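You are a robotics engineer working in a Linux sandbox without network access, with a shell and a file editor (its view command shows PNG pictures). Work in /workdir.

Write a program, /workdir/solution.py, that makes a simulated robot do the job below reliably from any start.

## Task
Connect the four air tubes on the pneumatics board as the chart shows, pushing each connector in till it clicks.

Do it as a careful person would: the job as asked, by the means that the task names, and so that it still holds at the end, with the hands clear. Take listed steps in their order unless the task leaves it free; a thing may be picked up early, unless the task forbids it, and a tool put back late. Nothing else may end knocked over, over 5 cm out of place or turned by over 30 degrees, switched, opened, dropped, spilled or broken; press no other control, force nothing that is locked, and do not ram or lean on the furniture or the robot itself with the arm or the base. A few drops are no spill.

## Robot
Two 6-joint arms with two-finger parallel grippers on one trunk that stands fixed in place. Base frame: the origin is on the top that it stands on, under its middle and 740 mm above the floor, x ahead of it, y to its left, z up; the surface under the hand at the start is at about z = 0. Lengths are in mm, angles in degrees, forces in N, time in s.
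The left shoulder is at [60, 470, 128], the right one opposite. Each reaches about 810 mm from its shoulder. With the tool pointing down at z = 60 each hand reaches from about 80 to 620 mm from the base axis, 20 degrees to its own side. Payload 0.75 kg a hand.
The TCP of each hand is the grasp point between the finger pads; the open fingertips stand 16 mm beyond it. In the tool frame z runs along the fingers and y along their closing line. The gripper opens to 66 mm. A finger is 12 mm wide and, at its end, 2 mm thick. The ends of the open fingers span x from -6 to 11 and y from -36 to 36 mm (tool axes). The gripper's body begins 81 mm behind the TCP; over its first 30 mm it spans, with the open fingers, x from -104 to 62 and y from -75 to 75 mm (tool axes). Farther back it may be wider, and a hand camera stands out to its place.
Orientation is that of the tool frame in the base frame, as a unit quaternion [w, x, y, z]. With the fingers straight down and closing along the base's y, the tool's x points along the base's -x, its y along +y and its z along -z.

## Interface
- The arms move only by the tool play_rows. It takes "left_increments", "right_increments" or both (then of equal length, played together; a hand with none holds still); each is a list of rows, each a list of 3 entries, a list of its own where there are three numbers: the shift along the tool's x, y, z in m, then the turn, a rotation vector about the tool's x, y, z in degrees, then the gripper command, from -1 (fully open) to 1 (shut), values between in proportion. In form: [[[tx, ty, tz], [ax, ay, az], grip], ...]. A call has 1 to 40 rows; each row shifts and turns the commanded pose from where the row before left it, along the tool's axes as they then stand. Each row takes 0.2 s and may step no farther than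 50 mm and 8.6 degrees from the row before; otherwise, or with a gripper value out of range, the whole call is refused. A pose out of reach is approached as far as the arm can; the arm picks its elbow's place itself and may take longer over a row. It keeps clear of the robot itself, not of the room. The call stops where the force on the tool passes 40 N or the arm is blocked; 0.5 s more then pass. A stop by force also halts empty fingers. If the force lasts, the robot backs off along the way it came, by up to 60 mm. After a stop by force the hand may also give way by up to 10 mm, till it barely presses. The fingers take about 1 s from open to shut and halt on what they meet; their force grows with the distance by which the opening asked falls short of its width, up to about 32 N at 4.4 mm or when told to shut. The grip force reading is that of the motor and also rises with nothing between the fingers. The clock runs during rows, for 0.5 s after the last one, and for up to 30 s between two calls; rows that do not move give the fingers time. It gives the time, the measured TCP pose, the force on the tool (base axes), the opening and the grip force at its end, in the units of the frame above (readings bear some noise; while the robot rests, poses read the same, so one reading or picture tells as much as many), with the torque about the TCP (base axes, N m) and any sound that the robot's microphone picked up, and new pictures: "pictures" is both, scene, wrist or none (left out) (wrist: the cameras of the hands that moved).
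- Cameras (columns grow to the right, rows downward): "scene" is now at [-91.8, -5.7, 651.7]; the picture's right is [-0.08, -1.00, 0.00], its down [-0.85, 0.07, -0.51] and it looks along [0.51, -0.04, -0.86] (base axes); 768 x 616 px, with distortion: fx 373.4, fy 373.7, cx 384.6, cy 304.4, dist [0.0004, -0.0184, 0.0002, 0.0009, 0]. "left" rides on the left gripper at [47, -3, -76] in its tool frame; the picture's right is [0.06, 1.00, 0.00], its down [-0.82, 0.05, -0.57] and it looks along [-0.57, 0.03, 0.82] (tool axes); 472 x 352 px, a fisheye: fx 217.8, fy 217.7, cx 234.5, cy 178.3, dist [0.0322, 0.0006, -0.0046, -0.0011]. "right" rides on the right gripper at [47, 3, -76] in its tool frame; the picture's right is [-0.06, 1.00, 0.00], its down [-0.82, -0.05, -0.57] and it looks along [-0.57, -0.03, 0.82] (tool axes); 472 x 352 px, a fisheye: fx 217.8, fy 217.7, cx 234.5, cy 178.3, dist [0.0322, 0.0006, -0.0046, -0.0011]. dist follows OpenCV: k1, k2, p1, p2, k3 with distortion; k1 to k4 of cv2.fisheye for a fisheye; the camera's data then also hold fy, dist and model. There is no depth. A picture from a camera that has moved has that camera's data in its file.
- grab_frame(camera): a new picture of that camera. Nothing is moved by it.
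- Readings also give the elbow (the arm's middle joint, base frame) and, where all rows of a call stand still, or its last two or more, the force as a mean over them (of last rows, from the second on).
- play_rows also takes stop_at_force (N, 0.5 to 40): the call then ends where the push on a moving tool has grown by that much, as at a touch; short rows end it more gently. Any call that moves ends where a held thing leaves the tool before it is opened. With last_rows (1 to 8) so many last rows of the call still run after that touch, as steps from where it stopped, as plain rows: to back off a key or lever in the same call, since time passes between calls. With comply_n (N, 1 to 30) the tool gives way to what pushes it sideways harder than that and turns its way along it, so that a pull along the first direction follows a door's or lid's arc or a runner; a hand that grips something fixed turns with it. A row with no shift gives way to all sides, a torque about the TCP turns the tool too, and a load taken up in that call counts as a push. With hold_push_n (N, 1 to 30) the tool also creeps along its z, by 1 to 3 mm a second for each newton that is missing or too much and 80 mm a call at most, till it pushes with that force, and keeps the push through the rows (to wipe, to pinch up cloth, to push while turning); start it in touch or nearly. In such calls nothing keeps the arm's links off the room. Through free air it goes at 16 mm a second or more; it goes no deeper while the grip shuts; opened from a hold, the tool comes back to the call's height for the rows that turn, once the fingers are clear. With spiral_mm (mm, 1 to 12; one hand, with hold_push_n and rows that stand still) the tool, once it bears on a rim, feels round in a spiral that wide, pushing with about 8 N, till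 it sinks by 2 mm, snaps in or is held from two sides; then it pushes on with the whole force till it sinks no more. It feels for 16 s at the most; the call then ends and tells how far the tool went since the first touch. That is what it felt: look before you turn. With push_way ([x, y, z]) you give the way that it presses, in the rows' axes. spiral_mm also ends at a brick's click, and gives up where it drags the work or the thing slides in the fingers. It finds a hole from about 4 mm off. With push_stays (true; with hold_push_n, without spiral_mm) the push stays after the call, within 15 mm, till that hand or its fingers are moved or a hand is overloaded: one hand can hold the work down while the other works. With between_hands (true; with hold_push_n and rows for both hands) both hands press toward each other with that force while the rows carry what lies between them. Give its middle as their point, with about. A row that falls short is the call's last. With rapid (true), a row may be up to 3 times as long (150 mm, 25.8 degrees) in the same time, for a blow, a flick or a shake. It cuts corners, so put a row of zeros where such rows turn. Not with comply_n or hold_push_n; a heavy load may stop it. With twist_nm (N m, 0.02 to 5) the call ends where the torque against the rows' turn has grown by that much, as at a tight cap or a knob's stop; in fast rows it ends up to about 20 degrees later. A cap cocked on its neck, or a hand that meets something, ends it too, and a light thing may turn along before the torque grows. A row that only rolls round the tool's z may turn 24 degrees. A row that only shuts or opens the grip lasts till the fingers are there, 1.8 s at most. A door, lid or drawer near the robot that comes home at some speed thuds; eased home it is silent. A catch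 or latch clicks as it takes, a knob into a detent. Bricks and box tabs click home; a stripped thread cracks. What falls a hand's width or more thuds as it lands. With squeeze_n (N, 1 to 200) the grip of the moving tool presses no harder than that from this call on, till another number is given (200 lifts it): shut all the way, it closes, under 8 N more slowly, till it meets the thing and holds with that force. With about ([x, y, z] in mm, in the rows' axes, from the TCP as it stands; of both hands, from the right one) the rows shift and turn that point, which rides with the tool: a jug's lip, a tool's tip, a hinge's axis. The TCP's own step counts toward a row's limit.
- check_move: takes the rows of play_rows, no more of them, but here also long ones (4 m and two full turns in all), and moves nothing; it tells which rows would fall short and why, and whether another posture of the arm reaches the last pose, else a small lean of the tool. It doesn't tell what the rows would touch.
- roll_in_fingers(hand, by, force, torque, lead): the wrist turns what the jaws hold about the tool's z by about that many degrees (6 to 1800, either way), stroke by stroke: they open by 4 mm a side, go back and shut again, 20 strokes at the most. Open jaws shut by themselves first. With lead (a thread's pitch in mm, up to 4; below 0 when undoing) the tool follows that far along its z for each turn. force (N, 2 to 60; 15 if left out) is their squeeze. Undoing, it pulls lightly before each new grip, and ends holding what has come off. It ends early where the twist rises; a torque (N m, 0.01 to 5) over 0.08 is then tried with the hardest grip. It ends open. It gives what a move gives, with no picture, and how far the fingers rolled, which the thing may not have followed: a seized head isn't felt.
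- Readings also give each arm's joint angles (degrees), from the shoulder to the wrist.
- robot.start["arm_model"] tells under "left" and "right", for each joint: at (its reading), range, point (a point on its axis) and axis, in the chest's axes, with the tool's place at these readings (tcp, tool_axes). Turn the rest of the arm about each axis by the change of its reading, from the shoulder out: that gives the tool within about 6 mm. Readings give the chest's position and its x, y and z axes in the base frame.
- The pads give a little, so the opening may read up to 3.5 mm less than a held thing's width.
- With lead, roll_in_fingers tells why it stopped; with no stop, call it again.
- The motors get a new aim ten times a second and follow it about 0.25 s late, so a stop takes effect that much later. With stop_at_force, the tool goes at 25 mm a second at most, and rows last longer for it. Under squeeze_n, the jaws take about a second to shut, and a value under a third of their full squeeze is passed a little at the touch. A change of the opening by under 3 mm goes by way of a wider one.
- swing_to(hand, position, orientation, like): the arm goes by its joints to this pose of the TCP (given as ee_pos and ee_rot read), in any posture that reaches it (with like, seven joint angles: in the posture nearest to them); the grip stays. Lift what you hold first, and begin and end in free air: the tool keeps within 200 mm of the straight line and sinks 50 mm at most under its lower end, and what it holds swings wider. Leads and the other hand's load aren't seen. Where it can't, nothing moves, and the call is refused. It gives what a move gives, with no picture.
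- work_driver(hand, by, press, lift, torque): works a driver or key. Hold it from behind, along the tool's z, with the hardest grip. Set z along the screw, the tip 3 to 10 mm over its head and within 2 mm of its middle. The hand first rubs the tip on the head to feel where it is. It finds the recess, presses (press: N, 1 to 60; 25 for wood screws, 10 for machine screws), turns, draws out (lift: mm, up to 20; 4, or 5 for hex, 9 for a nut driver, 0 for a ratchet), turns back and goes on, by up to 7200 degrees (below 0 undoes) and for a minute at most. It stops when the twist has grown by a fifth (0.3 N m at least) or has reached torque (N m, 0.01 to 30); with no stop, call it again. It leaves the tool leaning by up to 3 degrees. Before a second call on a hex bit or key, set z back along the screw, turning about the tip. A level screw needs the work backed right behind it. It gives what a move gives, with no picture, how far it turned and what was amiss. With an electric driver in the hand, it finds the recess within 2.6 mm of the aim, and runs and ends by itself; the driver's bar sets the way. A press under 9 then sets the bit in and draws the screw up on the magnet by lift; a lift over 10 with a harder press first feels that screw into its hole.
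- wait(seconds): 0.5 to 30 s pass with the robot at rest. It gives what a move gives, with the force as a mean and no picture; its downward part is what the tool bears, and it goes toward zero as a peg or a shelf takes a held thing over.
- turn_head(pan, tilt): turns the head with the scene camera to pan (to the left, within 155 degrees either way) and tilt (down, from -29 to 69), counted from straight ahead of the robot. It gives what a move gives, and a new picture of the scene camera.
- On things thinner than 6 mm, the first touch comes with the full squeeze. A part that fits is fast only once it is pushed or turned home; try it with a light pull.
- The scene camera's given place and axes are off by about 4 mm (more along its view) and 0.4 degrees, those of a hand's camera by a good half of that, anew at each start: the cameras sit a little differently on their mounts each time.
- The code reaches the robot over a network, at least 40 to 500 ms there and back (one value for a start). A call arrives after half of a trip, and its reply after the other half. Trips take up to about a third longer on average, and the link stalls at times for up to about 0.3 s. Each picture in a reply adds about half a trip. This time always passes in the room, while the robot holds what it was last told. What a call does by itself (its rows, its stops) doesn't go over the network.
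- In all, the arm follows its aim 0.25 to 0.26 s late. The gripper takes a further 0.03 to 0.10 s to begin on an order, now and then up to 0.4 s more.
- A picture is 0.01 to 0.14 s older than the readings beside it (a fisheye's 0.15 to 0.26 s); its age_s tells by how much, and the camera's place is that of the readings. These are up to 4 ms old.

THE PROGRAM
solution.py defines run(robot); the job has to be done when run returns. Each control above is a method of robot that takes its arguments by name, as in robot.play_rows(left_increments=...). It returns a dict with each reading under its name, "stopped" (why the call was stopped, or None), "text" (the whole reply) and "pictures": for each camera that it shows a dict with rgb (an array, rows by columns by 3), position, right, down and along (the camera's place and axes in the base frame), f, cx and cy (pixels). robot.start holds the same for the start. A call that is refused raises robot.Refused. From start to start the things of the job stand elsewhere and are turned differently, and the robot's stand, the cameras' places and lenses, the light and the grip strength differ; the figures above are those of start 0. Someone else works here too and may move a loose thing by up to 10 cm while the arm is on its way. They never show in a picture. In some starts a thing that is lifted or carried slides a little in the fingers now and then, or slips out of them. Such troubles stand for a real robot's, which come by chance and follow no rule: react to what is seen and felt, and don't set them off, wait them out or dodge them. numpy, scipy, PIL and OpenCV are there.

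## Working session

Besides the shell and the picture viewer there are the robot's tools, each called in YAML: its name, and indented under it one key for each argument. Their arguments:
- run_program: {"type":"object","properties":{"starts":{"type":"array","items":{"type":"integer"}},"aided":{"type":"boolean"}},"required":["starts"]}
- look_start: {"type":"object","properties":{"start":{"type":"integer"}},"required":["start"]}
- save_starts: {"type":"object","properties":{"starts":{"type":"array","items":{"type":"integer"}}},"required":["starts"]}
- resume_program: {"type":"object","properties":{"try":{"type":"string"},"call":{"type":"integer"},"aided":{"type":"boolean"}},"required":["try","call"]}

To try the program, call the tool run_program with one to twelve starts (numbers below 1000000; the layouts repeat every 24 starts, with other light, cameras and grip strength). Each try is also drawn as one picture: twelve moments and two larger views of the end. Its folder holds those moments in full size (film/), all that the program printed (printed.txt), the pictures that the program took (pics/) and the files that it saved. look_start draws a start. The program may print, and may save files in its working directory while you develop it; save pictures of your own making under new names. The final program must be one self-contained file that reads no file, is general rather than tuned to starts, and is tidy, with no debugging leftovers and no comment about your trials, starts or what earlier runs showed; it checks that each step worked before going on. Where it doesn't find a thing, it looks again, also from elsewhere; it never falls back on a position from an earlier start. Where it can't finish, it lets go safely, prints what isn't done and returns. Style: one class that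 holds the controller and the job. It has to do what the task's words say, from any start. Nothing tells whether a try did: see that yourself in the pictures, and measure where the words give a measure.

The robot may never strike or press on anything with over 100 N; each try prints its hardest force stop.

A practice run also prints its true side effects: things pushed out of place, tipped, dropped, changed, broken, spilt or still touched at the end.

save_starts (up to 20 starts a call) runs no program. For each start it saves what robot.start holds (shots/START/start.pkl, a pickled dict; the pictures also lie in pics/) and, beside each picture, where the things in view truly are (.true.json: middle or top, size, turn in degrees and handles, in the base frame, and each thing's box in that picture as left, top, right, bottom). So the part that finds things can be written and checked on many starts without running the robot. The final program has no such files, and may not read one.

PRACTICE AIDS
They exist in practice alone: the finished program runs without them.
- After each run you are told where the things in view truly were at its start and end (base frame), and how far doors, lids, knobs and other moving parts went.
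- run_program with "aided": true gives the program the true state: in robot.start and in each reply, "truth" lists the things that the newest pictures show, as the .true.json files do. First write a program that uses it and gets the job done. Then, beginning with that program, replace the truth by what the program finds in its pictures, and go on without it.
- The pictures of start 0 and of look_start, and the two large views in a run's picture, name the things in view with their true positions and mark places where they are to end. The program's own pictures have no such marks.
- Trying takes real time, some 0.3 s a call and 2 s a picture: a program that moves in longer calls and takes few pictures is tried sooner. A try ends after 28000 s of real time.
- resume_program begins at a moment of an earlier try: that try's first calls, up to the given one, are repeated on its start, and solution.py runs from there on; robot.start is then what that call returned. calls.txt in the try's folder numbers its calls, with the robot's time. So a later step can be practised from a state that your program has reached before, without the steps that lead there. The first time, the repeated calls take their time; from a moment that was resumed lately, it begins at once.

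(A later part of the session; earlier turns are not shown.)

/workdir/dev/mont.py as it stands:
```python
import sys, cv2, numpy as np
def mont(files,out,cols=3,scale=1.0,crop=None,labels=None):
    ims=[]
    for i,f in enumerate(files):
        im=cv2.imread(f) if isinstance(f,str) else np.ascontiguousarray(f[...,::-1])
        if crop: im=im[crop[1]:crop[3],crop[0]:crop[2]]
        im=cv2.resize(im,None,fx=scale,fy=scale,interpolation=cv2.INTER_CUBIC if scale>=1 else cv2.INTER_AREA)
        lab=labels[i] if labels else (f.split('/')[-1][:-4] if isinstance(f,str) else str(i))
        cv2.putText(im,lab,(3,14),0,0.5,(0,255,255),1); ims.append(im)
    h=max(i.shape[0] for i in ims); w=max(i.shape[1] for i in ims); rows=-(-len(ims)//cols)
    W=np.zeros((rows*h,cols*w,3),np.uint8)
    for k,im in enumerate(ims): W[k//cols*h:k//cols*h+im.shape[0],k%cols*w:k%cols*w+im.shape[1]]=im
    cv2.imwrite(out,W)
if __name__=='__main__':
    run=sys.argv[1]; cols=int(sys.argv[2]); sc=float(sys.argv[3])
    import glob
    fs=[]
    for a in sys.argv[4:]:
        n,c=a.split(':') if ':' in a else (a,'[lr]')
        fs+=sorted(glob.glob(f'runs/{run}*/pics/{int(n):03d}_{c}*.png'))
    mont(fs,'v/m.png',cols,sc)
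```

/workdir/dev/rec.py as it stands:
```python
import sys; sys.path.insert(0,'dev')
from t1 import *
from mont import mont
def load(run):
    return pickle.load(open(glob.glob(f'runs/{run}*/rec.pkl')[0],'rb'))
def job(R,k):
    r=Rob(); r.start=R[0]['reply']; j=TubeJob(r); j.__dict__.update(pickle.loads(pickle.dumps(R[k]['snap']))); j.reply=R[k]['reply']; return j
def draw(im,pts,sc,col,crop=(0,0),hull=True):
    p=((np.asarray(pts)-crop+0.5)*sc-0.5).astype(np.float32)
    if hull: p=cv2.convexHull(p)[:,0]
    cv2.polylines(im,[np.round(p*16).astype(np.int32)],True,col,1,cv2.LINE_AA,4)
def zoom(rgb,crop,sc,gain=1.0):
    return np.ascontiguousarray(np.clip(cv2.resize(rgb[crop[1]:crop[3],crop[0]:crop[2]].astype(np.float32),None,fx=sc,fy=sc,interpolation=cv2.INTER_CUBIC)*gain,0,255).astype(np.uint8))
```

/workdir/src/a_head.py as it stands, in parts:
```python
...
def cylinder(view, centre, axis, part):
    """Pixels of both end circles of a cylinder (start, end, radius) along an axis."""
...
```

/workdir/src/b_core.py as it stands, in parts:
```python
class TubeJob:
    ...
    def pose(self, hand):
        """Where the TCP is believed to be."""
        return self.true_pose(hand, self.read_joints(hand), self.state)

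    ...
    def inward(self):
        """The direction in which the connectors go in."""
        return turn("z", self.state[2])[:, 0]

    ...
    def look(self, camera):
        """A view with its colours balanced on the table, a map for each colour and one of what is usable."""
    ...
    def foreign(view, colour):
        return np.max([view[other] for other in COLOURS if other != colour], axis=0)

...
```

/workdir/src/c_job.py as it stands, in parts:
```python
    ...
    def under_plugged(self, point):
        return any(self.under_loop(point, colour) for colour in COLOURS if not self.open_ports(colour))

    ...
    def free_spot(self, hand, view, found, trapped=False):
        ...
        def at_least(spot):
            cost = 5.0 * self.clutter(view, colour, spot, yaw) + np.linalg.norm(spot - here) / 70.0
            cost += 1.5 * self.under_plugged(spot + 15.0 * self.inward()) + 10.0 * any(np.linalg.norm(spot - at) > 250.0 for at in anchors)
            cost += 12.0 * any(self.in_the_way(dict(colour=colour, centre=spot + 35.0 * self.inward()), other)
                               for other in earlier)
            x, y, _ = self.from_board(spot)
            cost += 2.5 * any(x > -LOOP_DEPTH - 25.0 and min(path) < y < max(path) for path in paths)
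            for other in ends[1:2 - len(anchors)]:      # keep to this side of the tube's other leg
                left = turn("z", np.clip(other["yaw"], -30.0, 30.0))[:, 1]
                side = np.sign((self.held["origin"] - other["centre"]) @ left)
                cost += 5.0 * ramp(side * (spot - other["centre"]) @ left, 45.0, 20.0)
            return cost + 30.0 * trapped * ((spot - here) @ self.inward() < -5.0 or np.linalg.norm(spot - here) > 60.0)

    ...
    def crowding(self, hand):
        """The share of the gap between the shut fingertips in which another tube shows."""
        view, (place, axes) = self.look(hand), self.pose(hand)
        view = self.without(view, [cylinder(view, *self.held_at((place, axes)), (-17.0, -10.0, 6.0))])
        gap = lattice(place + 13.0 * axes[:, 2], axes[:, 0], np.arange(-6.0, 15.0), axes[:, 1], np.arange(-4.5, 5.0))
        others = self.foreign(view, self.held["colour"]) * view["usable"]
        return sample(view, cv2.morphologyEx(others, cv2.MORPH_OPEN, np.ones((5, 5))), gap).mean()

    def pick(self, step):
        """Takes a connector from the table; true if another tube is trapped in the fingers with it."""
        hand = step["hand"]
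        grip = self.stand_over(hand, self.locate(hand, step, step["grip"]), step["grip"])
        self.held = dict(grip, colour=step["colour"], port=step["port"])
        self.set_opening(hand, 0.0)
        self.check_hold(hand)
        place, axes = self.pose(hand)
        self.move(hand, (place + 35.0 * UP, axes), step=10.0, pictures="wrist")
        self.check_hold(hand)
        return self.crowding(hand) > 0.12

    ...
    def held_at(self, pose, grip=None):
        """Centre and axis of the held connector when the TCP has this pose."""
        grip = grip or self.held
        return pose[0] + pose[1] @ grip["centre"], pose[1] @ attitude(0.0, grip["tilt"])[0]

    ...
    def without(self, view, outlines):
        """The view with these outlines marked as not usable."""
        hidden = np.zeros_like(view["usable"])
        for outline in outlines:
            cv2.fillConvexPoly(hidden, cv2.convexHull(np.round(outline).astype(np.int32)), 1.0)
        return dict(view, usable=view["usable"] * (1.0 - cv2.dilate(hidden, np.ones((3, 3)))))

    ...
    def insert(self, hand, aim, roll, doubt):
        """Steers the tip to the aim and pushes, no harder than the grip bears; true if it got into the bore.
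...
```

```bash
cd /workdir && sed -n 361,710p src/c_job.py; cat mk.sh; cat dev/dbg.py; cat dev/l.sh
```

```text
            raise Setback("the connector is not seen in the fingers")
        self.held = grip(guess)
        if self.held["colour"] == "black":      # its dark ends make it look longer, as if its tip were raised
            self.held["tilt"] += 6.0

    def carry(self, hand, place, axes, height, pictures="none"):
        """Takes the held connector to a pose, by way of this height above it."""
        start, start_axes = self.pose(hand)
        self.move(hand, (start + max(0.0, min(height, 70.0) - start[2]) * UP, start_axes),
                  (place * [1, 1, 0] + height * UP, axes), step=15.0)
        self.check_hold(hand)
        self.move(hand, (place, axes), step=12.0, pictures=pictures)

    def hoist(self, hand, port, spot):
        """Lifts the held tube clear of all others, and lowers it so that its free end comes to lie at a spot."""
        place, axes = self.pose(hand)
        self.move(hand, (place + 70.0 * UP, axes), self.hanging_pose(hand, place - 30.0 * self.inward())[1], step=20.0)
        self.check_hold(hand)
        self.move(hand, self.hanging_pose(hand, spot)[1], step=20.0)
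        self.check_hold(hand)
        halfway = self.on_board([self.from_board(spot)[0] + 25.0, PORTS[port], 200.0])
        self.move(hand, (halfway, attitude(self.state[2], TILTS[0])), step=15.0)

    def lay_down(self, hand, spot):
        place, axes = self.holding_pose(self.held, spot, self.state[2])
        far = np.linalg.norm(place - self.pose(hand)[0]) > 80.0
        self.carry(hand, place + 12.0 * UP, axes, 90.0 if far else 45.0)
        self.touch_down(hand, place, axes)
        self.let_go(hand)

    def relax(self, hand, pictures="none"):
        """Stops pressing."""
        self.move(hand, self.pose(hand), step=10.0, pictures=pictures, free=False)

    def let_go(self, hand):
        """Opens the fingers and draws them away, back and upward."""
        self.relax(hand)
        self.set_opening(hand, max(PICK_OPENING, self.opening[hand] or self.width(hand) + 6.0))
        self.held = None
        place, axes = self.pose(hand)
        clear = place - 20.0 * axes[:, 2] + 10.0 * UP
        self.move(hand, (clear, axes), (clear + max(0.0, 130.0 - clear[2]) * UP, axes), step=15.0)

    # ------------------------------------------------------------------ plugging

    def without(self, view, outlines):
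        """The view with these outlines marked as not usable."""
        hidden = np.zeros_like(view["usable"])
        for outline in outlines:
            cv2.fillConvexPoly(hidden, cv2.convexHull(np.round(outline).astype(np.int32)), 1.0)
        return dict(view, usable=view["usable"] * (1.0 - cv2.dilate(hidden, np.ones((3, 3)))))

    def fit_ring(self, hand, view, mouth, reach):
        """The middle of the blue ring, found within reach of a point and in the same upright plane."""
        centre, axis = self.held_at(self.pose(hand))
        view = self.without(view, [cylinder(view, centre, axis, part) for part in (BODY, STEM, TUBE)])
        board = turn("z", self.state[2])
        steps = np.arange(-reach - 9.0, reach + 9.1, 0.25)
        points = lattice(mouth, board[:, 1], steps, UP, steps)
        ray = (mouth - view["origin"]) @ board
        slant = -RING_DEPTH / 2 * ray[1:] / ray[0]
        across = np.stack(np.meshgrid(*2 * [np.arange(-9.0, 9.1, 0.25)], indexing="ij"), axis=-1)
        ring = np.float32(ramp(np.linalg.norm(across - slant, axis=-1) - RING_RADIUS, 0.9, -0.5)
                          * ramp(np.linalg.norm(across, axis=-1) - BORE_RADIUS, -0.7, 0.7))
        usable, blue = sample(view, view["usable"], points), sample(view, view["blue"], points)
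        match = (cv2.matchTemplate(np.float32(2.0 * usable * blue), ring, cv2.TM_CCORR)
                 - cv2.matchTemplate(usable, ring ** 2, cv2.TM_CCORR)) / (ring ** 2).sum()
        if match.max() < 0.12:
            raise Setback("the port is not seen")
        side, height = 0.25 * np.array(np.unravel_index(match.argmax(), match.shape)) - reach
        return mouth + side * board[:, 1] + height * UP

    def sight_mouth(self, hand, view, mouth, reach):
        """The point nearest to the expected mouth on the line of sight to its ring."""
        ray = self.fit_ring(hand, view, mouth, reach) - view["origin"]
        return view["origin"] + ray * (ray @ (mouth - view["origin"])) / (ray @ ray)

    def line_up(self, hand, mouth, roll):
        """With the tip some way before a port, measures the connector and the mouth again."""
        view = self.look(hand)
        mouth = self.sight_mouth(hand, view, mouth, 14.0)
        self.fit_held(hand, view, mouth)
        if self.strain(hand, *self.plugging_pose(self.held, mouth, roll)) == np.inf:
            raise Setback("the connector has turned too far in the fingers")
        self.move(hand, self.plugging_pose(self.held, mouth - 15.0 * self.inward(), roll), step=8.0, pictures="wrist")
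        return self.sight_mouth(hand, self.look(hand), mouth, 6.0)

    def depth(self, hand, mouth):
        return (self.tip(self.pose(hand)) - mouth) @ self.inward()

    def pressing(self, hand, force):
        """The change of the commanded joint angles that pushes the tip inward with this force."""
        slope = derivative(lambda joints: self.tip(self.true_pose(hand, joints, self.state)), self.read_joints(hand))
        return SOFTNESS * np.degrees(slope.T @ self.inward()) * force / 1000.0

    def pushes(self, hand, line, roll, lead, most):
        """Pushes the tip along a line till it clicks, harder where it does not go on; yields force and depths."""
        inward, track, force = self.inward(), [self.depth(hand, line)], 6.0
        while not self.clicked and force <= most and len(track) < 25:
            pose = self.plugging_pose(self.held, line + track[-1] * inward, roll)
            command = self.goal_joints(hand, *pose, self.read_joints(hand)) + lead + self.pressing(hand, force)
            if np.linalg.norm(forward(hand, command)[0] - self.read_pose(hand)[0]) > LONGEST_LEAD:
                return
            self.play(hand, self.rows_to(hand, command, 4.0))
            track.append(self.depth(hand, line))
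            if track[-1] > track[0] + 2.0 and force < 15.0:     # the bore leads the way now
                line = line + 0.5 * (self.tip(self.pose(hand)) - track[-1] * inward - line)
            yield force, track
            force += 2.5 if track[-1] - track[-2] < 1.2 else 0.0

    def insert(self, hand, aim, roll, doubt):
        """Steers the tip to the aim and pushes, no harder than the grip bears; true if it got into the bore.

        The mouth may lie beyond the aim by the doubt.
        """
        self.clicked, seal = False, np.inf
        lead = self.creep(hand, lambda depth: self.plugging_pose(self.held, aim + depth * self.inward(), roll),
                          lambda: self.depth(hand, aim), 2.0,
                          lambda track: track[-1] > doubt or (len(track) > 5 and track[-1] - track[-5] < 2.4))
        for force, track in self.pushes(hand, aim, roll, lead, PUSH_FORCE):
            seal = min(seal, track[-1]) if force > 15.0 else seal
            if len(track) > 3 and track[-1] - track[-4] < 0.45 and track[-1] < 2.5 * doubt:
                return self.clicked
            if track[-1] > min(seal + 6.0, SEAT_DEPTH + 3.0 * doubt):       # the fingers slide
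                break
        if not self.clicked:
            self.relax(hand, "wrist")
            self.fit_held(hand, self.look(hand), aim)
        return self.clicked or self.depth(hand, aim) > 4.5

    def push_home(self, hand, tip, roll):
        """Grips the tube behind a connector that sticks in its port, and pushes on the collar till it clicks."""
        self.held = dict(self.held, **self.grip_of(self.held["tilt"], BEHIND_COLLAR))
        self.move(hand, self.plugging_pose(self.held, tip - 3.0 * self.inward(), roll), step=6.0)
        self.move(hand, self.plugging_pose(self.held, tip, roll), step=6.0)
        self.set_opening(hand, 0.0)
        self.check_hold(hand)
        self.clicked = False
        for _, track in self.pushes(hand, self.tip(self.pose(hand)), roll, self.lag[hand], HOME_FORCE):
            if track[-1] > 20.0:
                break
        if not self.clicked:
            self.play(hand, self.still(hand, 3))
            self.relax(hand)
        if not self.clicked:
            self.silent.append(self.held["port"])
            if self.silent.count(self.held["port"]) < 3:
                self.let_go(hand)
                raise Setback("the connector is in its port but did not click")

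    def secure(self, hand, port):
        """Tries a connector that has clicked with a light pull, and lets go of it."""
        self.relax(hand)
        seated, joints = self.depth(hand, self.mouth(port)), self.read_joints(hand)
        pull = joints + self.lag[hand] + self.pressing(hand, -PULL_FORCE)
        self.play(hand, self.rows_to(hand, pull, 4.0) + self.still(hand, 2))
        if self.depth(hand, self.mouth(port)) < seated - 5.0:
            raise Setback(f"the connector came out of port {port} again")
        self.plugged.add(port)
        self.learn(lambda state: self.tip(self.true_pose(hand, joints, state))
                   - self.on_board([SEAT_DEPTH, PORTS[port], PORT_HEIGHT], state), 4.0 if self.held["back"] else 1.5)
        self.let_go(hand)
        self.note(f"{self.wiring[port]} connector {'clicked' if self.clicked else 'is pushed'} into port {port}")

    def plug(self, hand, port, height):
        cost, roll = self.plug_cost(hand, self.held, port)
        if cost == np.inf:
            raise Setback(f"port {port} is out of reach with this grip")
        mouth, inward, doubt = self.mouth(port), self.inward(), 4.0
        self.carry(hand, *self.plugging_pose(self.held, mouth - 36.0 * inward, roll), height, pictures="wrist")
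        for offset in SEARCH:
            mouth = self.line_up(hand, mouth, roll)
            if self.insert(hand, mouth + turn("z", self.state[2]) @ offset, roll, doubt):
                break
            mouth, doubt = mouth + (self.depth(hand, mouth) - 0.3) * inward, 2.0    # the tip stands on the rim
            with suppress(Setback):                                                 # and may hide the ring
                mouth = self.fit_ring(hand, self.look(hand), mouth, 6.0)
            self.back_out(hand)
            self.move(hand, self.plugging_pose(self.held, mouth - 32.0 * inward, roll), step=8.0, pictures="wrist")
        else:
            raise Setback(f"the connector did not go into port {port}")
        if not self.clicked:
            tip = self.held_at(self.pose(hand))[0] + STEM[1] * inward
            self.set_opening(hand, PICK_OPENING)
            self.push_home(hand, tip, roll)
        self.secure(hand, port)

    def replug(self, hand, port, tilt):
        """Pushes home a connector that was found sticking in its port."""
        grip, board = self.grip_of(tilt, BEHIND_COLLAR), turn("z", self.state[2])
        tip, roll = self.mouth(port) + 9.0 * self.inward(), self.plug_cost(hand, self.grip_of(tilt), port)[1]
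        place, axes = self.plugging_pose(grip, tip, roll)
        self.opening[hand] = PICK_OPENING
        self.move(hand, (place + 80.0 * UP, axes), (place - 25.0 * axes[:, 2], axes), step=20.0, pictures="wrist")
        view = self.look(hand)

        def fit(side):
            return self.fit_body([view], self.wiring[port],
                                 lambda change: (tip + board @ (change + [-STEM[1], side, 0.0]), self.inward()),
                                 np.array([0.3, 0.1, 0.8])) + (side,)

        change, score, _, side = max(map(fit, (-6.0, 0.0, 6.0)), key=lambda result: result[1])
        if score < 0.35:
            raise Setback(f"no connector is seen in port {port}")
        self.held = dict(grip, colour=self.wiring[port], port=port, origin=tip)
        self.push_home(hand, tip + board @ (change + [0.0, side, 0.0]), roll)
        self.secure(hand, port)

    def back_out(self, hand):
        """Draws the held connector's tip straight back, clear of the ports."""
        for _ in range(6):
            place, axes = self.pose(hand)
            if self.from_board(self.tip((place, axes)))[0] < -12.0:
                return
            self.move(hand, (place - 12.0 * self.inward(), axes), step=5.0, free=False)

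    # ------------------------------------------------------------------ the job

    def survey(self):
        """Finds the board and reads the chart, turning the head if need be."""
        pan, tilt = self.reply["head pan, tilt"]
        for left, down in [(0, 0), (0, -10), (-15, -5), (12, -5), (0, -20)]:
            if left or down:
                self.reply = self.robot.turn_head(pan=pan + left, tilt=tilt + down)
            view = self.look("scene")
            if self.find_board(view) and self.read_chart(view):
                return True
        return False

    def calibrate(self, hand, rise):
        """Shows the ports to a hand camera from several sides, to learn the errors of that arm."""
        sightings = []
        for x, y, z, yaw, tilt in LOOKOUTS[hand]:
            pose = self.on_board([x, y, z + rise]), attitude(self.state[2] + yaw, tilt)
            if self.strain(hand, *pose) < np.inf:
                self.move(hand, pose, pictures="wrist")
                sightings.append((self.look(hand), self.read_joints(hand)))
        if sightings:
            self.learn_mount(hand, [view for view, _ in sightings])
        for view, joints in sorted(sightings, key=lambda sighting: -len(self.ring_spots(sighting[0]))):
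            if self.sight_rail(hand, view, joints):
                self.calibrated.add(hand)

    def park(self, hand):
        self.move(hand, self.true_pose(hand, inverse(hand, *self.home[hand]), self.state), step=40.0)

    def attempt(self, hand, action, lay_down=None):
        """Runs an action and parks the hand; after a setback it lays down or lets go of what it has first."""
        try:
            action()
            self.park(hand)
            return True
        except (Setback, self.robot.Refused) as setback:
            self.note(str(setback))
        for first in (True, False, False):
            try:
                if first and lay_down and self.holds(hand):
                    self.back_out(hand)
                    lay_down()
                else:
                    self.let_go(hand)
                self.park(hand)
                break
            except (Setback, self.robot.Refused) as setback:
                self.note(str(setback))
        return False

    def seated(self, view, port):
        """How plainly the scene view shows the right connector at a port, from 0 to 1."""
        board = turn("z", self.state[2])
        points = lattice(self.mouth(port), board[:, 0], np.arange(-26.0, -3.0, 2.0), board[:, 1], np.arange(-8.0, 8.1))
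        return sample(view, view[self.wiring[port]], points).max(axis=1).mean()

    def search(self, hand, found):
        """Looks over the table with a hand camera, for the connectors that the scene view does not show."""
        for y in np.arange(60.0, -500.0, -135.0):
            pose = self.on_board([-90.0, y, 170.0]), attitude(self.state[2], 15.0)
            if self.strain(hand, *pose) < np.inf:
                self.move(hand, pose, pictures="wrist")
                view = self.look(hand)
                for colour, known in found.items():
                    for one in self.find_connectors(view, colour) if len(known) < len(self.open_ports(colour)) else []:
                        if all(np.linalg.norm(one["centre"] - other["centre"]) > 25.0 for other in known):
                            known.append(one)

    def take(self, step, view, found):
        """Picks a connector up, and plugs it or lays it down at a better place."""
        hand, colour = step["hand"], step["colour"]
        trapped = self.pick(step)
        shallow = (step["grip"]["centre"] - self.held["centre"]) @ attitude(0.0, step["grip"]["tilt"])[2] > 4.5
        if step["aside"] or trapped or (shallow and self.shifted.count(colour) < 5):
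            self.shifted.append(colour)
            self.lay_down(hand, self.free_spot(hand, view, found, trapped))
            self.note(f"{colour} connector laid down at a better place")
        elif step["landing"] is None:
            self.plug(hand, step["port"], 120.0)
        else:
            self.hoist(hand, step["port"], step["landing"])
            self.plug(hand, step["port"], 90.0)

    def advance(self, view):
        """Takes one connector a step further; false if there is nothing more to try."""
        for port in PORTS:
            if port not in self.plugged and self.seated(view, port) > 0.48 and self.pushed.count(port) < 3:
                plugs = self.plug_costs(port)
                hand, tilt = min(plugs, key=lambda way: plugs[way] + abs(way[1] - TILTS[self.pushed.count(port)]) / 5.0)
                self.pushed.append(port)
                self.attempt(hand, lambda: self.replug(hand, port, tilt))
                return True
        found = {colour: self.find_connectors(view, colour) for colour in COLOURS if self.open_ports(colour)}
        for hand in sorted(self.calibrated, reverse=True):
            if not all(found.values()):
                self.attempt(hand, lambda: self.search(hand, found))
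        step = self.plan(view, found)
        if step and not self.attempt(step["hand"], lambda: self.take(step, view, found),
                                     lambda: self.lay_down(step["hand"], self.free_spot(step["hand"], view, found))):
            self.troubles.append(step)
        return step is not None

    def run(self):
        if not self.survey():
            print("Not done: the board or its chart was not found, so no tube is connected.")
            return
        for hand in HANDS:
            for rise in (0.0, 40.0):
                if hand not in self.calibrated:
                    self.attempt(hand, lambda: self.calibrate(hand, rise))
        steps_left, idle = MOST_STEPS if self.calibrated else 0, 0
        while True:
            view = self.look("scene")
            self.plugged = {port for port in self.plugged if self.seated(view, port) > 0.35}
            if len(self.plugged) == len(PORTS) or steps_left == 0 or idle == 3:
                break
            steps_left, idle = steps_left - 1, 0 if self.advance(view) else idle + 1
            self.reply = self.robot.wait(seconds=0.5)
        missing = [f"{colour} at {port}" + " (no click was heard)" * (port in self.plugged)
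                   for port, colour in self.wiring.items() if port not in self.plugged or self.silent.count(port) > 2]
        print("Not done: " + ", ".join(missing) if missing else "All four tubes are connected.")


def run(robot):
    TubeJob(robot).run()
#!/bin/bash
cd /workdir; cat src/a_head.py src/b_core.py src/c_job.py "$@" > solution.py; python -c "import ast;ast.parse(open('solution.py').read())"; wc -l solution.py


import pickle, time, traceback, inspect
np.set_printoptions(suppress=True, linewidth=200, precision=1)
class Dbg(TubeJob):
    def __init__(s, robot):
        s.out = open('out.txt', 'w', buffering=1); s.rec = []; s.truth = robot.start.get('truth'); s.plays = []
        super().__init__(robot)
    def log(s, *a): print('%6.1f' % s.reply['t'], *a, file=s.out)
    def note(s, text): s.log('NOTE', text); super().note(text)
    def snap(s): return {k: pickle.loads(pickle.dumps(v)) for k, v in s.__dict__.items() if k not in ('robot', 'out', 'rec', 'reply', 'truth', 'plays', 'play')}
    def force(s, hand): return np.array(s.reply[hand + '_wrist_force'])
    def play(s, hand, rows, pictures='none', **o):
        try: super().play(hand, rows, pictures, **o)
        finally:
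            if s.reply.get('truth'): s.truth = s.reply['truth']
            if s.reply.get('heard'): s.log('   heard', s.reply['heard'])
            st = [f.function for f in inspect.stack(0)[1:5]]
            s.plays.append((s.reply['t'], hand, st, inverse(hand, *s.aim[hand]), s.read_joints(hand), s.force(hand), s.lag[hand].copy(), s.heading[hand].copy(), s.width(hand)))
    def look(s, camera):
        v = super().look(camera); tag = inspect.stack(0)[1].function
        if tag != 'finger_room': s.rec.append(dict(tag=tag, camera=camera, reply={k: x for k, x in s.reply.items() if k != 'text'}, snap=s.snap()))
        return v
    def conn(s, colour, near):
        T = s.truth or []; T = T['things'] if isinstance(T, dict) else T
        T = [t for t in T if t['name'] == colour + ' connector']
        if not T: return ''
        t = min(T, key=lambda t: np.linalg.norm(np.array(t['centre']) - near)); return 'TRUE%s y%d t%d' % (np.array(t['centre']) - near, wrap(t['yaw'] + 90), t['tilt'])
    def sight_rail(s, hand, view, joints):
        n = super().sight_rail(hand, view, joints); s.log('rail', hand, n, len(s.ring_spots(view)), s.state[:3], *s.arm_errors(hand, s.state)); return n
    def learn_mount(s, hand, views):
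        m = s.mount[hand][0].copy(); super().learn_mount(hand, views); s.log('mount', hand, s.mount[hand][0] - m)
    def plan(s, view, found):
        p = super().plan(view, found)
        if p: s.log('#%d PLAN' % (len(s.rec) - 1), p['colour'], p['centre'][:2], 'yaw %d sc %.2f clut %.2f cost %.1f' % (p['yaw'], p['score'], s.clutter(view, p['colour'], p['centre'], p['yaw']), p['cost']), p['port'], p['hand'], p['grip']['tilt'], 'TUBE' * bool(p['grip']['back']), 'ASIDE' * p['aside'], ''.join(c[:3] for c in s.order), '' if p.get('landing') is None else 'L%s' % np.round(p['landing'][:2]))
        return p
    def look_again(s, views, c):
        r = super().look_again(views, c); s.log(' #%d again%d' % (len(s.rec) - 1, len(views)), r['centre'], r['centre'] - c['centre'], 'yaw %d->%d p%d sc %.2f cov %.2f' % (c['yaw'], r['yaw'], r['pitch'], r['score'], r['covered']), s.conn(c['colour'], r['centre'] + 4 * turn('z', r['yaw'])[:, 0])); return r
    def touch_down(s, hand, place, axes):
        n = len(s.plays); super().touch_down(hand, place, axes); s.log('  touch', s.pose(hand)[0] - place, len(s.plays) - n, 'F%d' % s.force(hand)[2])
    def seated(s, view, port):
        r = super().seated(view, port)
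        if (r < 0.5) == (port in s.plugged): s.log('  seated', port, '%.2f' % r)
        return r
    def free_spot(s, *a):
        r = super().free_spot(*a); s.log('  spot', r); return r
    def crowding(s, *a):
        r = super().crowding(*a); s.log('  crowding %.3f' % r); return r
    def finger_room(s, *a):
        r = super().finger_room(*a)
        if min(r) < 12.4: s.log('  room', np.array(r), 'mate', a[1]['mate'])
        return r
    def fit_body(s, *a):
        r = super().fit_body(*a); s.lastfit = r; return r
    def fit_held(s, hand, view, mouth):
        h = s.held
        try: super().fit_held(hand, view, mouth)
        finally:
            c, a = s.held_at(s.pose(hand))
            s.log(' #%d held' % (len(s.rec) - 1), h['centre'], '->', s.held['centre'], 'tilt %.0f->%.0f sc %.2f w %.1f' % (h['tilt'], s.held['tilt'], s.lastfit[1], s.width(hand)), 't%d' % (90 + np.degrees(np.arcsin(a[2]))), s.conn(h['colour'], c + 4 * a))
    def fit_ring(s, hand, view, mouth, reach):
        r = super().fit_ring(hand, view, mouth, reach); s.log(' #%d ring' % (len(s.rec) - 1), r - mouth, 'tip-ring', s.tip(s.pose(hand)) - r); return r
    trace = []
    def depth(s, hand, mouth):
        d = super().depth(hand, mouth); s.trace = s.trace + [(*(s.tip(s.pose(hand)) - mouth), s.force(hand)[0])]; return d
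    def tr(s): return ' '.join('%.1f(%.0f)' % (t[0], -t[3]) + ('[%.1f,%.1f]' % t[1:3] if k % 4 == 0 else '') for k, t in enumerate(s.trace) if t[0] > -7)
    def insert(s, *a):
        s.trace = []; r = super().insert(*a); s.log('  insert roll', a[2], r, s.clicked, s.tr()); return r
    def push_home(s, *a):
        s.trace = []
        try: super().push_home(*a)
        finally: s.log('  home', s.clicked, s.tr())
    def secure(s, *a):
        s.trace = []
        try: super().secure(*a)
        finally: s.log('  pull', s.tr())
    def hoist(s, hand, port, spot):
        s.lastspot = spot; super().hoist(hand, port, spot)
    def take(s, step, view, found):
        if getattr(s, 'lastspot', None) is not None:
            s.log('  landed', step['colour'], step['centre'][:2] - s.lastspot[:2], 'yaw %d' % step['yaw'], 'aim', np.round(s.from_board(s.lastspot)[:2])); s.lastspot = None
        super().take(step, view, found)
    def save(s): pickle.dump(s.rec, open('rec.pkl', 'wb')); pickle.dump(s.plays, open('plays.pkl', 'wb'))


def run(robot):
    job = Dbg(robot)
    try: job.run()
    except Exception: traceback.print_exc(file=job.out); raise
    finally: job.save()
#!/bin/bash
# l.sh run from to [pattern]
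awk -v a=$2 -v b=$3 '$1>=a && $1<=b' runs/$1*/out.txt | grep -E "${4:-.}" | sed -E 's/ +/ /g; s/\[ /[/g; s/ \]/]/g; s/; the commanded.*//; s/the force on the tool changed by as much as was asked/SNAG/' | cut -c1-${W:-210}
```

```bash
cd /workdir && ls runs | tail -8; for r in 031_start83 031_start65 031_start55; do echo == $r; W=170 dev/l.sh $r 0 9999 "PLAN|NOTE|spot|crowding 0.[1-9]"; done
```

```text
030_start76
030_start82
031_start51
031_start55
031_start62
031_start65
031_start71
031_start83
== 031_start83
 28.9 #8 PLAN blue [267.6 34.9] yaw -29 sc 1.00 clut 0.12 cost 5.7 P2 left 30.0 ASIDE yelblaredblu 
 47.3 spot [213.7 52.2 6.5]
 65.3 NOTE blue connector laid down at a better place
 70.9 #13 PLAN red [386.2 43.6] yaw 2 sc 0.97 clut 0.39 cost 6.7 2 left 30.0 ASIDE yelblaredblu 
 92.9 spot [213.8 22.2 6.5]
 114.5 NOTE red connector laid down at a better place
 120.5 #18 PLAN yellow [298.7 -156.1] yaw 18 sc 0.96 clut 0.00 cost 9.2 G right 30.0 ASIDE yelblaredblu L[269. 7.]
 140.7 spot [234. -37.8 6.5]
 159.0 NOTE yellow connector laid down at a better place
 163.7 #23 PLAN yellow [234.3 -43.9] yaw 33 sc 0.97 clut 0.14 cost 7.7 G left 14.0 yelblaredblu L[269. 7.]
 242.9 NOTE yellow connector clicked into port G
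 248.4 #30 PLAN yellow [229.4 -33.7] yaw -82 sc 0.97 clut 1.00 cost 4.2 P1 left 30.0 yelblaredblu 
 314.7 NOTE yellow connector clicked into port P1
 320.6 #37 PLAN black [344. -320.1] yaw 8 sc 0.97 clut 0.00 cost 2.7 A right 14.0 blaredblu L[238. -157.]
 427.7 NOTE black connector clicked into port A
 431.7 #48 PLAN black [254.6 -174.2] yaw 75 sc 0.98 clut 0.00 cost 0.9 4 right 30.0 blaredblu 
 486.1 NOTE black connector clicked into port 4
 490.4 #55 PLAN red [212.5 29.6] yaw 36 sc 0.99 clut 1.00 cost 5.8 2 right 30.0 redblu L[270. -327.]
 563.7 NOTE red connector clicked into port 2
 568.0 #62 PLAN red [289.8 -331.2] yaw -85 sc 0.81 clut 0.37 cost 2.1 B right 22.0 redblu 
 624.5 NOTE red connector clicked into port B
 628.9 #69 PLAN blue [243.5 -7.2] yaw 1 sc 0.98 clut 0.09 cost 3.1 1 right 30.0 blu L[208. -16.]
 662.4 crowding 0.140
 662.4 spot [252.7 -36.1 6.5]
 680.3 NOTE blue connector laid down at a better place
 685.1 #75 PLAN blue [251.8 -44.5] yaw 0 sc 0.98 clut 0.16 cost 3.2 1 right 30.0 blu L[208. -16.]
 720.1 crowding 0.132
 720.1 spot [252.6 -21.1 6.5]
 735.8 NOTE blue connector laid down at a better place
 740.5 #81 PLAN blue [251.6 -27.5] yaw 3 sc 0.97 clut 0.24 cost 3.7 1 right 30.0 blu L[208. -16.]
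 773.2 crowding 0.144
 773.2 spot [252.5 -6.1 6.5]
 789.5 NOTE blue connector laid down at a better place
 794.7 #87 PLAN blue [253.5 -12.9] yaw 9 sc 0.97 clut 0.21 cost 3.6 1 right 30.0 blu L[208. -16.]
 826.2 crowding 0.104
 875.2 NOTE blue connector clicked into port 1
 879.6 #95 PLAN blue [197.9 -25.9] yaw 98 sc 0.98 clut 0.10 cost 1.5 P2 right 30.0 blu 
 956.1 NOTE blue connector clicked into port P2
== 031_start65
 26.8 #8 PLAN blue [313.1 131.9] yaw 1 sc 0.98 clut 0.08 cost 5.7 P2 left 30.0 ASIDE yelblaredblu 
 43.9 spot [211.3 114.1 6.5]
 61.2 NOTE blue connector laid down at a better place
 66.4 #13 PLAN blue [272.8 75.2] yaw 18 sc 0.95 clut 0.21 cost 7.5 P2 left 30.0 ASIDE yelblaredblu 
 84.8 spot [211.5 39.1 6.5]
 101.1 NOTE blue connector laid down at a better place
 106.7 #18 PLAN yellow [389.1 -176.6] yaw 13 sc 0.97 clut 0.00 cost 8.0 G right 38.0 ASIDE yelblaredblu L[267. -21.]
 125.9 spot [331.8 -20.5 6.5]
 143.0 NOTE yellow connector laid down at a better place
 147.8 #23 PLAN yellow [331.2 -13.3] yaw 28 sc 0.91 clut 0.00 cost 4.3 G left 30.0 yelblaredblu L[207. 9.]
 231.1 NOTE yellow connector clicked into port G
 235.9 #31 PLAN yellow [204.9 -7.6] yaw -88 sc 0.97 clut 0.10 cost 1.5 P1 left 30.0 yelblaredblu 
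 302.0 NOTE yellow connector clicked into port P1
 307.2 #39 PLAN black [316. -212.9] yaw -62 sc 0.92 clut 0.00 cost 2.1 A right 30.0 blaredblu L[236. -155.]
 368.1 NOTE black connector clicked into port A
 371.4 #46 PLAN black [244.5 -162.6] yaw 76 sc 0.99 clut 0.00 cost 1.0 4 right 30.0 blaredblu 
 418.6 NOTE black connector clicked into port 4
 422.6 #53 PLAN red [288.6 -56.4] yaw -10 sc 0.98 clut 0.21 cost 4.0 2 right 30.0 redblu L[267. -325.]
 484.9 NOTE red connector clicked into port 2
 488.5 #60 PLAN red [262.4 -343.5] yaw -72 sc 0.83 clut 0.29 cost 2.0 B right 30.0 redblu 
 535.5 NOTE red connector clicked into port B
 538.7 #67 PLAN blue [213.3 43.7] yaw 1 sc 0.97 clut 0.27 cost 3.9 1 right 30.0 blu L[205. -15.]
 557.6 NOTE the right arm stopped: stopped in row 8 (right hand): the held thing left the tool
 567.2 #72 PLAN blue [222.6 41.2] yaw -1 sc 0.96 clut 0.48 cost 7.2 1 right 38.0 blu L[205. -15.]
 647.2 NOTE blue connector clicked into port 1
 651.6 #80 PLAN blue [186.2 -13.5] yaw 101 sc 0.97 clut 0.09 cost 1.6 P2 right 30.0 blu 
 705.0 NOTE blue connector clicked into port P2
== 031_start55
 29.3 #8 PLAN blue [307.2 111.] yaw 10 sc 0.99 clut 0.01 cost 5.4 P2 left 30.0 ASIDE yelredblubla 
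 48.9 spot [211.7 84. 6.5]
 67.7 NOTE blue connector laid down at a better place
 73.2 #13 PLAN blue [266.2 51.7] yaw 21 sc 0.98 clut 0.09 cost 7.2 P2 left 30.0 ASIDE yelredblubla 
 97.1 spot [211.7 24. 6.5]
 114.9 NOTE blue connector laid down at a better place
 120.8 #18 PLAN yellow [386.8 -162.9] yaw 13 sc 0.96 clut 0.00 cost 8.1 G right 38.0 ASIDE yelredblubla L[237. -21.]
 139.6 spot [331.7 -21.1 6.5]
 160.6 NOTE yellow connector laid down at a better place
 166.5 #23 PLAN red [354.8 -71.9] yaw -4 sc 0.99 clut 0.16 cost 3.6 2 right 30.0 redyelblubla L[266. -326.]
 238.2 NOTE red connector clicked into port 2
 242.9 #30 PLAN red [252.5 -351.9] yaw -74 sc 0.99 clut 0.19 cost 1.7 B right 30.0 redyelblubla 
 298.5 NOTE the right fingers do not hold the connector (opening 0.3)
 307.6 #38 PLAN red [409. -386.4] yaw -37 sc 1.00 clut 0.30 cost 5.4 B right 30.0 redyelblubla 
 366.8 NOTE red connector clicked into port B
 370.7 #46 PLAN yellow [334.1 -18.2] yaw 26 sc 0.97 clut 0.00 cost 5.1 G left 30.0 yelblubla L[236. -19.]
 444.7 NOTE yellow connector clicked into port G
 449.8 #53 PLAN yellow [219.8 -3.9] yaw -90 sc 0.99 clut 0.64 cost 3.0 P1 left 30.0 yelblubla 
 528.6 NOTE yellow connector clicked into port P1
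 534.5 #61 PLAN blue [209.1 27.2] yaw 0 sc 1.00 clut 0.05 cost 3.0 1 right 30.0 blubla L[205. -15.]
 606.5 NOTE blue connector clicked into port 1
 611.6 #68 PLAN blue [178.7 -11.2] yaw 102 sc 0.98 clut 0.05 cost 1.3 P2 right 30.0 blubla 
 671.0 NOTE blue connector clicked into port P2
 676.6 #75 PLAN black [226.9 -267.4] yaw 2 sc 0.98 clut 0.00 cost 4.0 A right -5.0 bla L[235. -156.]
 743.7 NOTE black connector clicked into port A
 748.0 #82 PLAN black [229.1 -156.3] yaw 83 sc 0.96 clut 0.00 cost 1.0 4 right 30.0 bla 
 804.0 NOTE black connector clicked into port 4
```

```bash
cd /workdir && cat dev/v.py; python - <<'E'
import pickle
r=pickle.load(open('runs/031_start83/rec.pkl','rb'))
print([(k,x['tag']) for k,x in enumerate(r) if 68<k<95])
E
python dev/v.py 031_start83 3 69 73 74 80 86 92
```

```text
import sys; sys.path.insert(0,'dev')
from rec import *
R=load(sys.argv[1]); cols=int(sys.argv[2]); ims=[];L=[]
for k in [int(a) for a in sys.argv[3:]]:
    j=job(R,k); v=j.look(R[k]['camera']); im=np.clip(v['rgb']*1.25,0,255).astype(np.uint8)
    c=project(v,j.on_board([-110,-220,0]))[0].astype(int); im=cv2.resize(im[max(c[1]-125,0):c[1]+125,max(c[0]-175,0):c[0]+160],(472,352),interpolation=cv2.INTER_CUBIC) if R[k]["camera"]=="scene" else im
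    ims.append(im); L.append('#%d %s %.0f'%(k,R[k]['tag'],j.reply['t']))
mont(ims,'v/m.png',cols,1.0 if cols>2 else 1.5,None,L)
[(69, 'run'), (70, 'locate'), (71, 'locate'), (72, 'stand_over'), (73, 'stand_over'), (74, 'crowding'), (75, 'run'), (76, 'locate'), (77, 'locate'), (78, 'stand_over'), (79, 'stand_over'), (80, 'crowding'), (81, 'run'), (82, 'locate'), (83, 'locate'), (84, 'stand_over'), (85, 'stand_over'), (86, 'crowding'), (87, 'run'), (88, 'locate'), (89, 'locate'), (90, 'stand_over'), (91, 'stand_over'), (92, 'crowding'), (93, 'line_up'), (94, 'line_up')]
```

View /workdir/v/m.png

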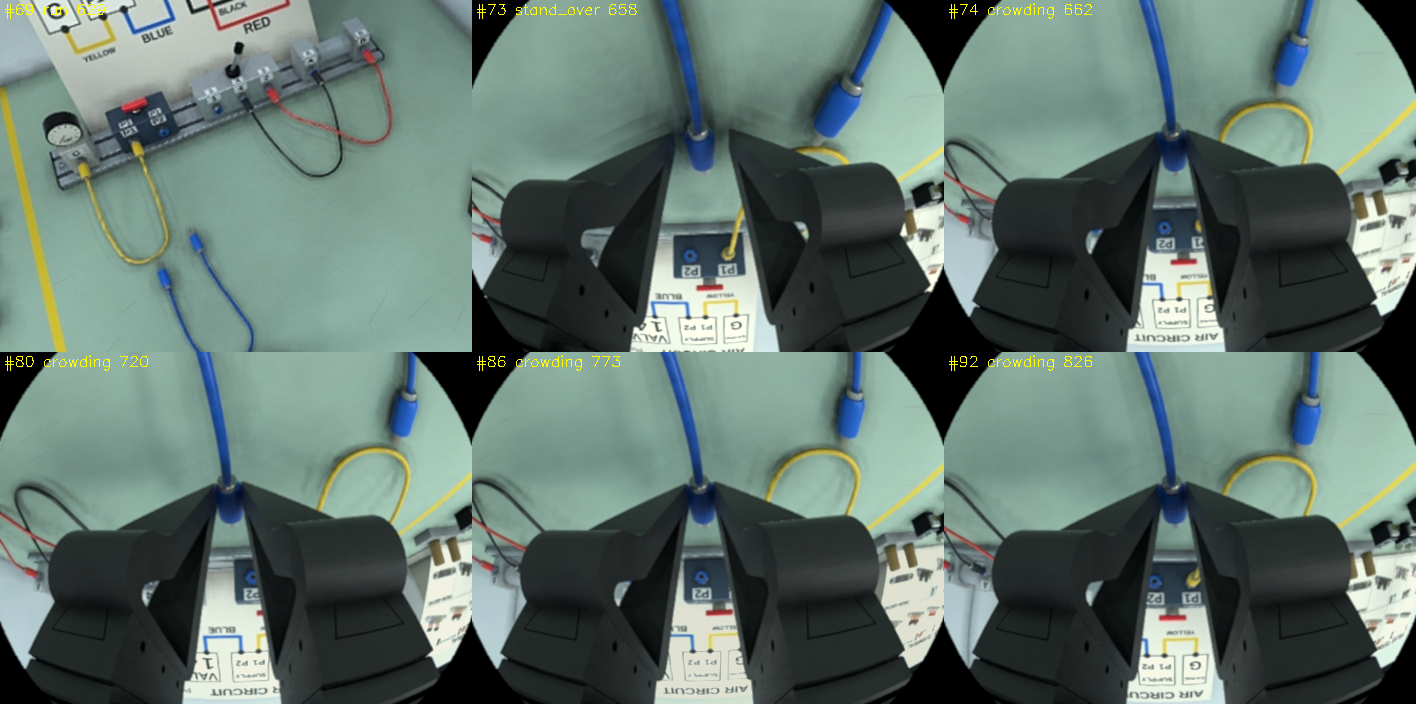

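```bash
cd /workdir && cat dev/rec.py; cat > dev/t20.py <<'E'
import sys,glob; sys.path.insert(0,'dev')
from rec import *
import re
ims=[];L=[]
for d in sorted(glob.glob('runs/0[2-9]*')):
    try: R=load(d.split('/')[1])
    except Exception as e: continue
    for k,x in enumerate(R):
        if x['tag']!='crowding': continue
        try:
            j=job(R,k); hand=x['camera']; c=j.crowding(hand)
        except Exception as e: print(d,k,e); break
        if c>0.06:
            v=j.look(hand); im=np.clip(v['rgb']*1.6,0,255).astype(np.uint8)[100:200,185:285]
            f=np.uint8(255*j.foreign(v,j.held['colour'])*v['usable'])[100:200,185:285]
            ims.append(cv2.resize(np.hstack([im,np.dstack([f]*3)]),None,fx=1.4,fy=1.4)); L.append('%s #%d %.2f'%(d[5:],k,c))
print(len(ims))
mont(ims[:40],'v/m.png',5,1.0,None,L[:40])
E
python dev/t20.py
```

```text
import sys; sys.path.insert(0,'dev')
from t1 import *
from mont import mont
def load(run):
    return pickle.load(open(glob.glob(f'runs/{run}*/rec.pkl')[0],'rb'))
def job(R,k):
    r=Rob(); r.start=R[0]['reply']; j=TubeJob(r); j.__dict__.update(pickle.loads(pickle.dumps(R[k]['snap']))); j.reply=R[k]['reply']; return j
def draw(im,pts,sc,col,crop=(0,0),hull=True):
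    p=((np.asarray(pts)-crop+0.5)*sc-0.5).astype(np.float32)
    if hull: p=cv2.convexHull(p)[:,0]
    cv2.polylines(im,[np.round(p*16).astype(np.int32)],True,col,1,cv2.LINE_AA,4)
def zoom(rgb,crop,sc,gain=1.0):
    return np.ascontiguousarray(np.clip(cv2.resize(rgb[crop[1]:crop[3],crop[0]:crop[2]].astype(np.float32),None,fx=sc,fy=sc,interpolation=cv2.INTER_CUBIC)*gain,0,255).astype(np.uint8))
28
```

View /workdir/v/m.png

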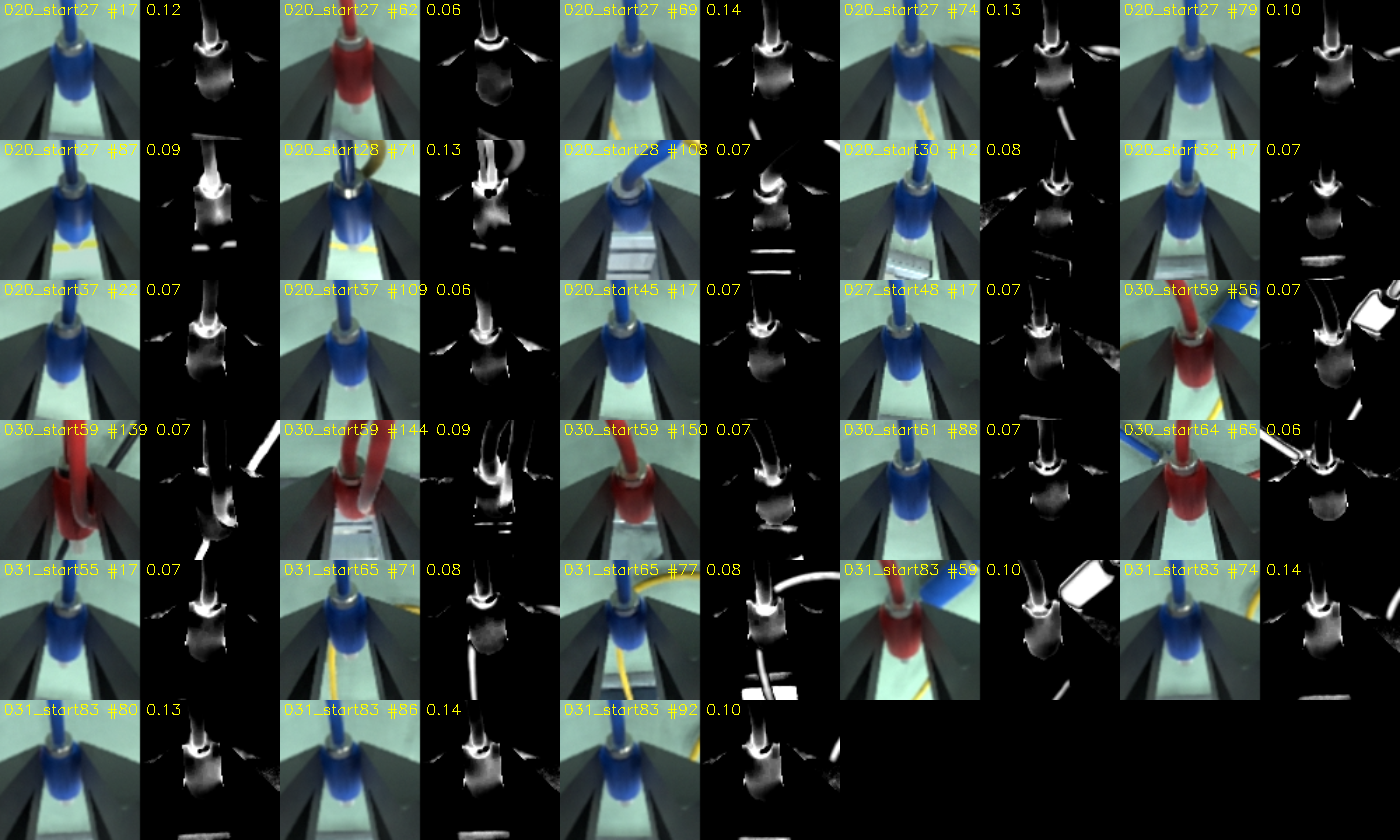

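```bash
cd /workdir && python - <<'E'
s=open('src/c_job.py').read()
old='''        view, (place, axes) = self.look(hand), self.pose(hand)
        view = self.without(view, [cylinder(view, *self.held_at((place, axes)), (-17.0, -10.0, 6.0))])
'''
new='''        view, (place, axes), colour = self.look(hand), self.pose(hand), self.held["colour"]
        view = self.without(view, [cylinder(view, *self.held_at((place, axes)), (-17.0, -10.0, 6.0))])
'''
assert old in s; s=s.replace(old,new)
old='''        others = self.foreign(view, self.held["colour"]) * view["usable"]
'''
new='''        others = self.foreign(view, colour) * view["usable"] * (view[colour] < 0.05)
'''
assert old in s; s=s.replace(old,new)
old='''        if step["aside"] or trapped or (shallow and self.shifted.count(colour) < 5):
'''
new='''        if step["aside"] or ((trapped or shallow) and self.shifted.count(colour) < 5):
'''
assert old in s; s=s.replace(old,new)
old='''            cost += 1.5 * self.under_plugged(spot + 15.0 * self.inward()) + 10.0 * any(np.linalg.norm(spot - at) > 250.0 for at in anchors)
'''
new='''            cost += 1.5 * self.under_plugged(spot + 15.0 * self.inward())
            cost += 10.0 * any(np.linalg.norm(spot - anchor) > 250.0 for anchor in anchors)
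'''
assert old in s; s=s.replace(old,new)
open('src/c_job.py','w').write(s)
E
./mk.sh dev/dbg.py; sed -i "s/runs\/0\[2-9\]\*/runs\/0[1-9]*/; s/if c>0.06/if c>0.03/; s/j.foreign(v,j.held\['colour'\])\*v\['usable'\]/j.foreign(v,j.held['colour'])*v['usable']*(v[j.held['colour']]<0.05)/; s/x\['tag'\]!='crowding'/x['tag'] not in ('crowding','pick','trapped')/" dev/t20.py; python dev/t20.py
```

```text
1490 solution.py
2
```

View /workdir/v/m.png

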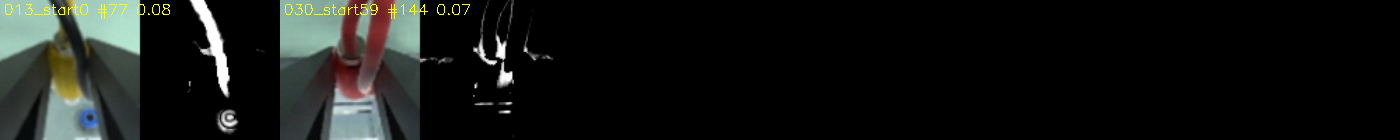

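```bash
cd /workdir && sed -i 's/return self.crowding(hand) > 0.12/return self.crowding(hand) > 0.045/' src/c_job.py && ./mk.sh dev/dbg.py; cat dev/ok.py
```

```text
1490 solution.py
import sys,glob,re
# summary of notes per run dir
for d in sorted(glob.glob(f'runs/{sys.argv[1]}*')):
    t=open(d+'/printed.txt').read().strip().split('\n')
    odd=[l for l in t if 'clicked into' not in l and 'better place' not in l]
    print(d[5:],len(t),'|',' ; '.join(l[:70] for l in odd)[:400])
```

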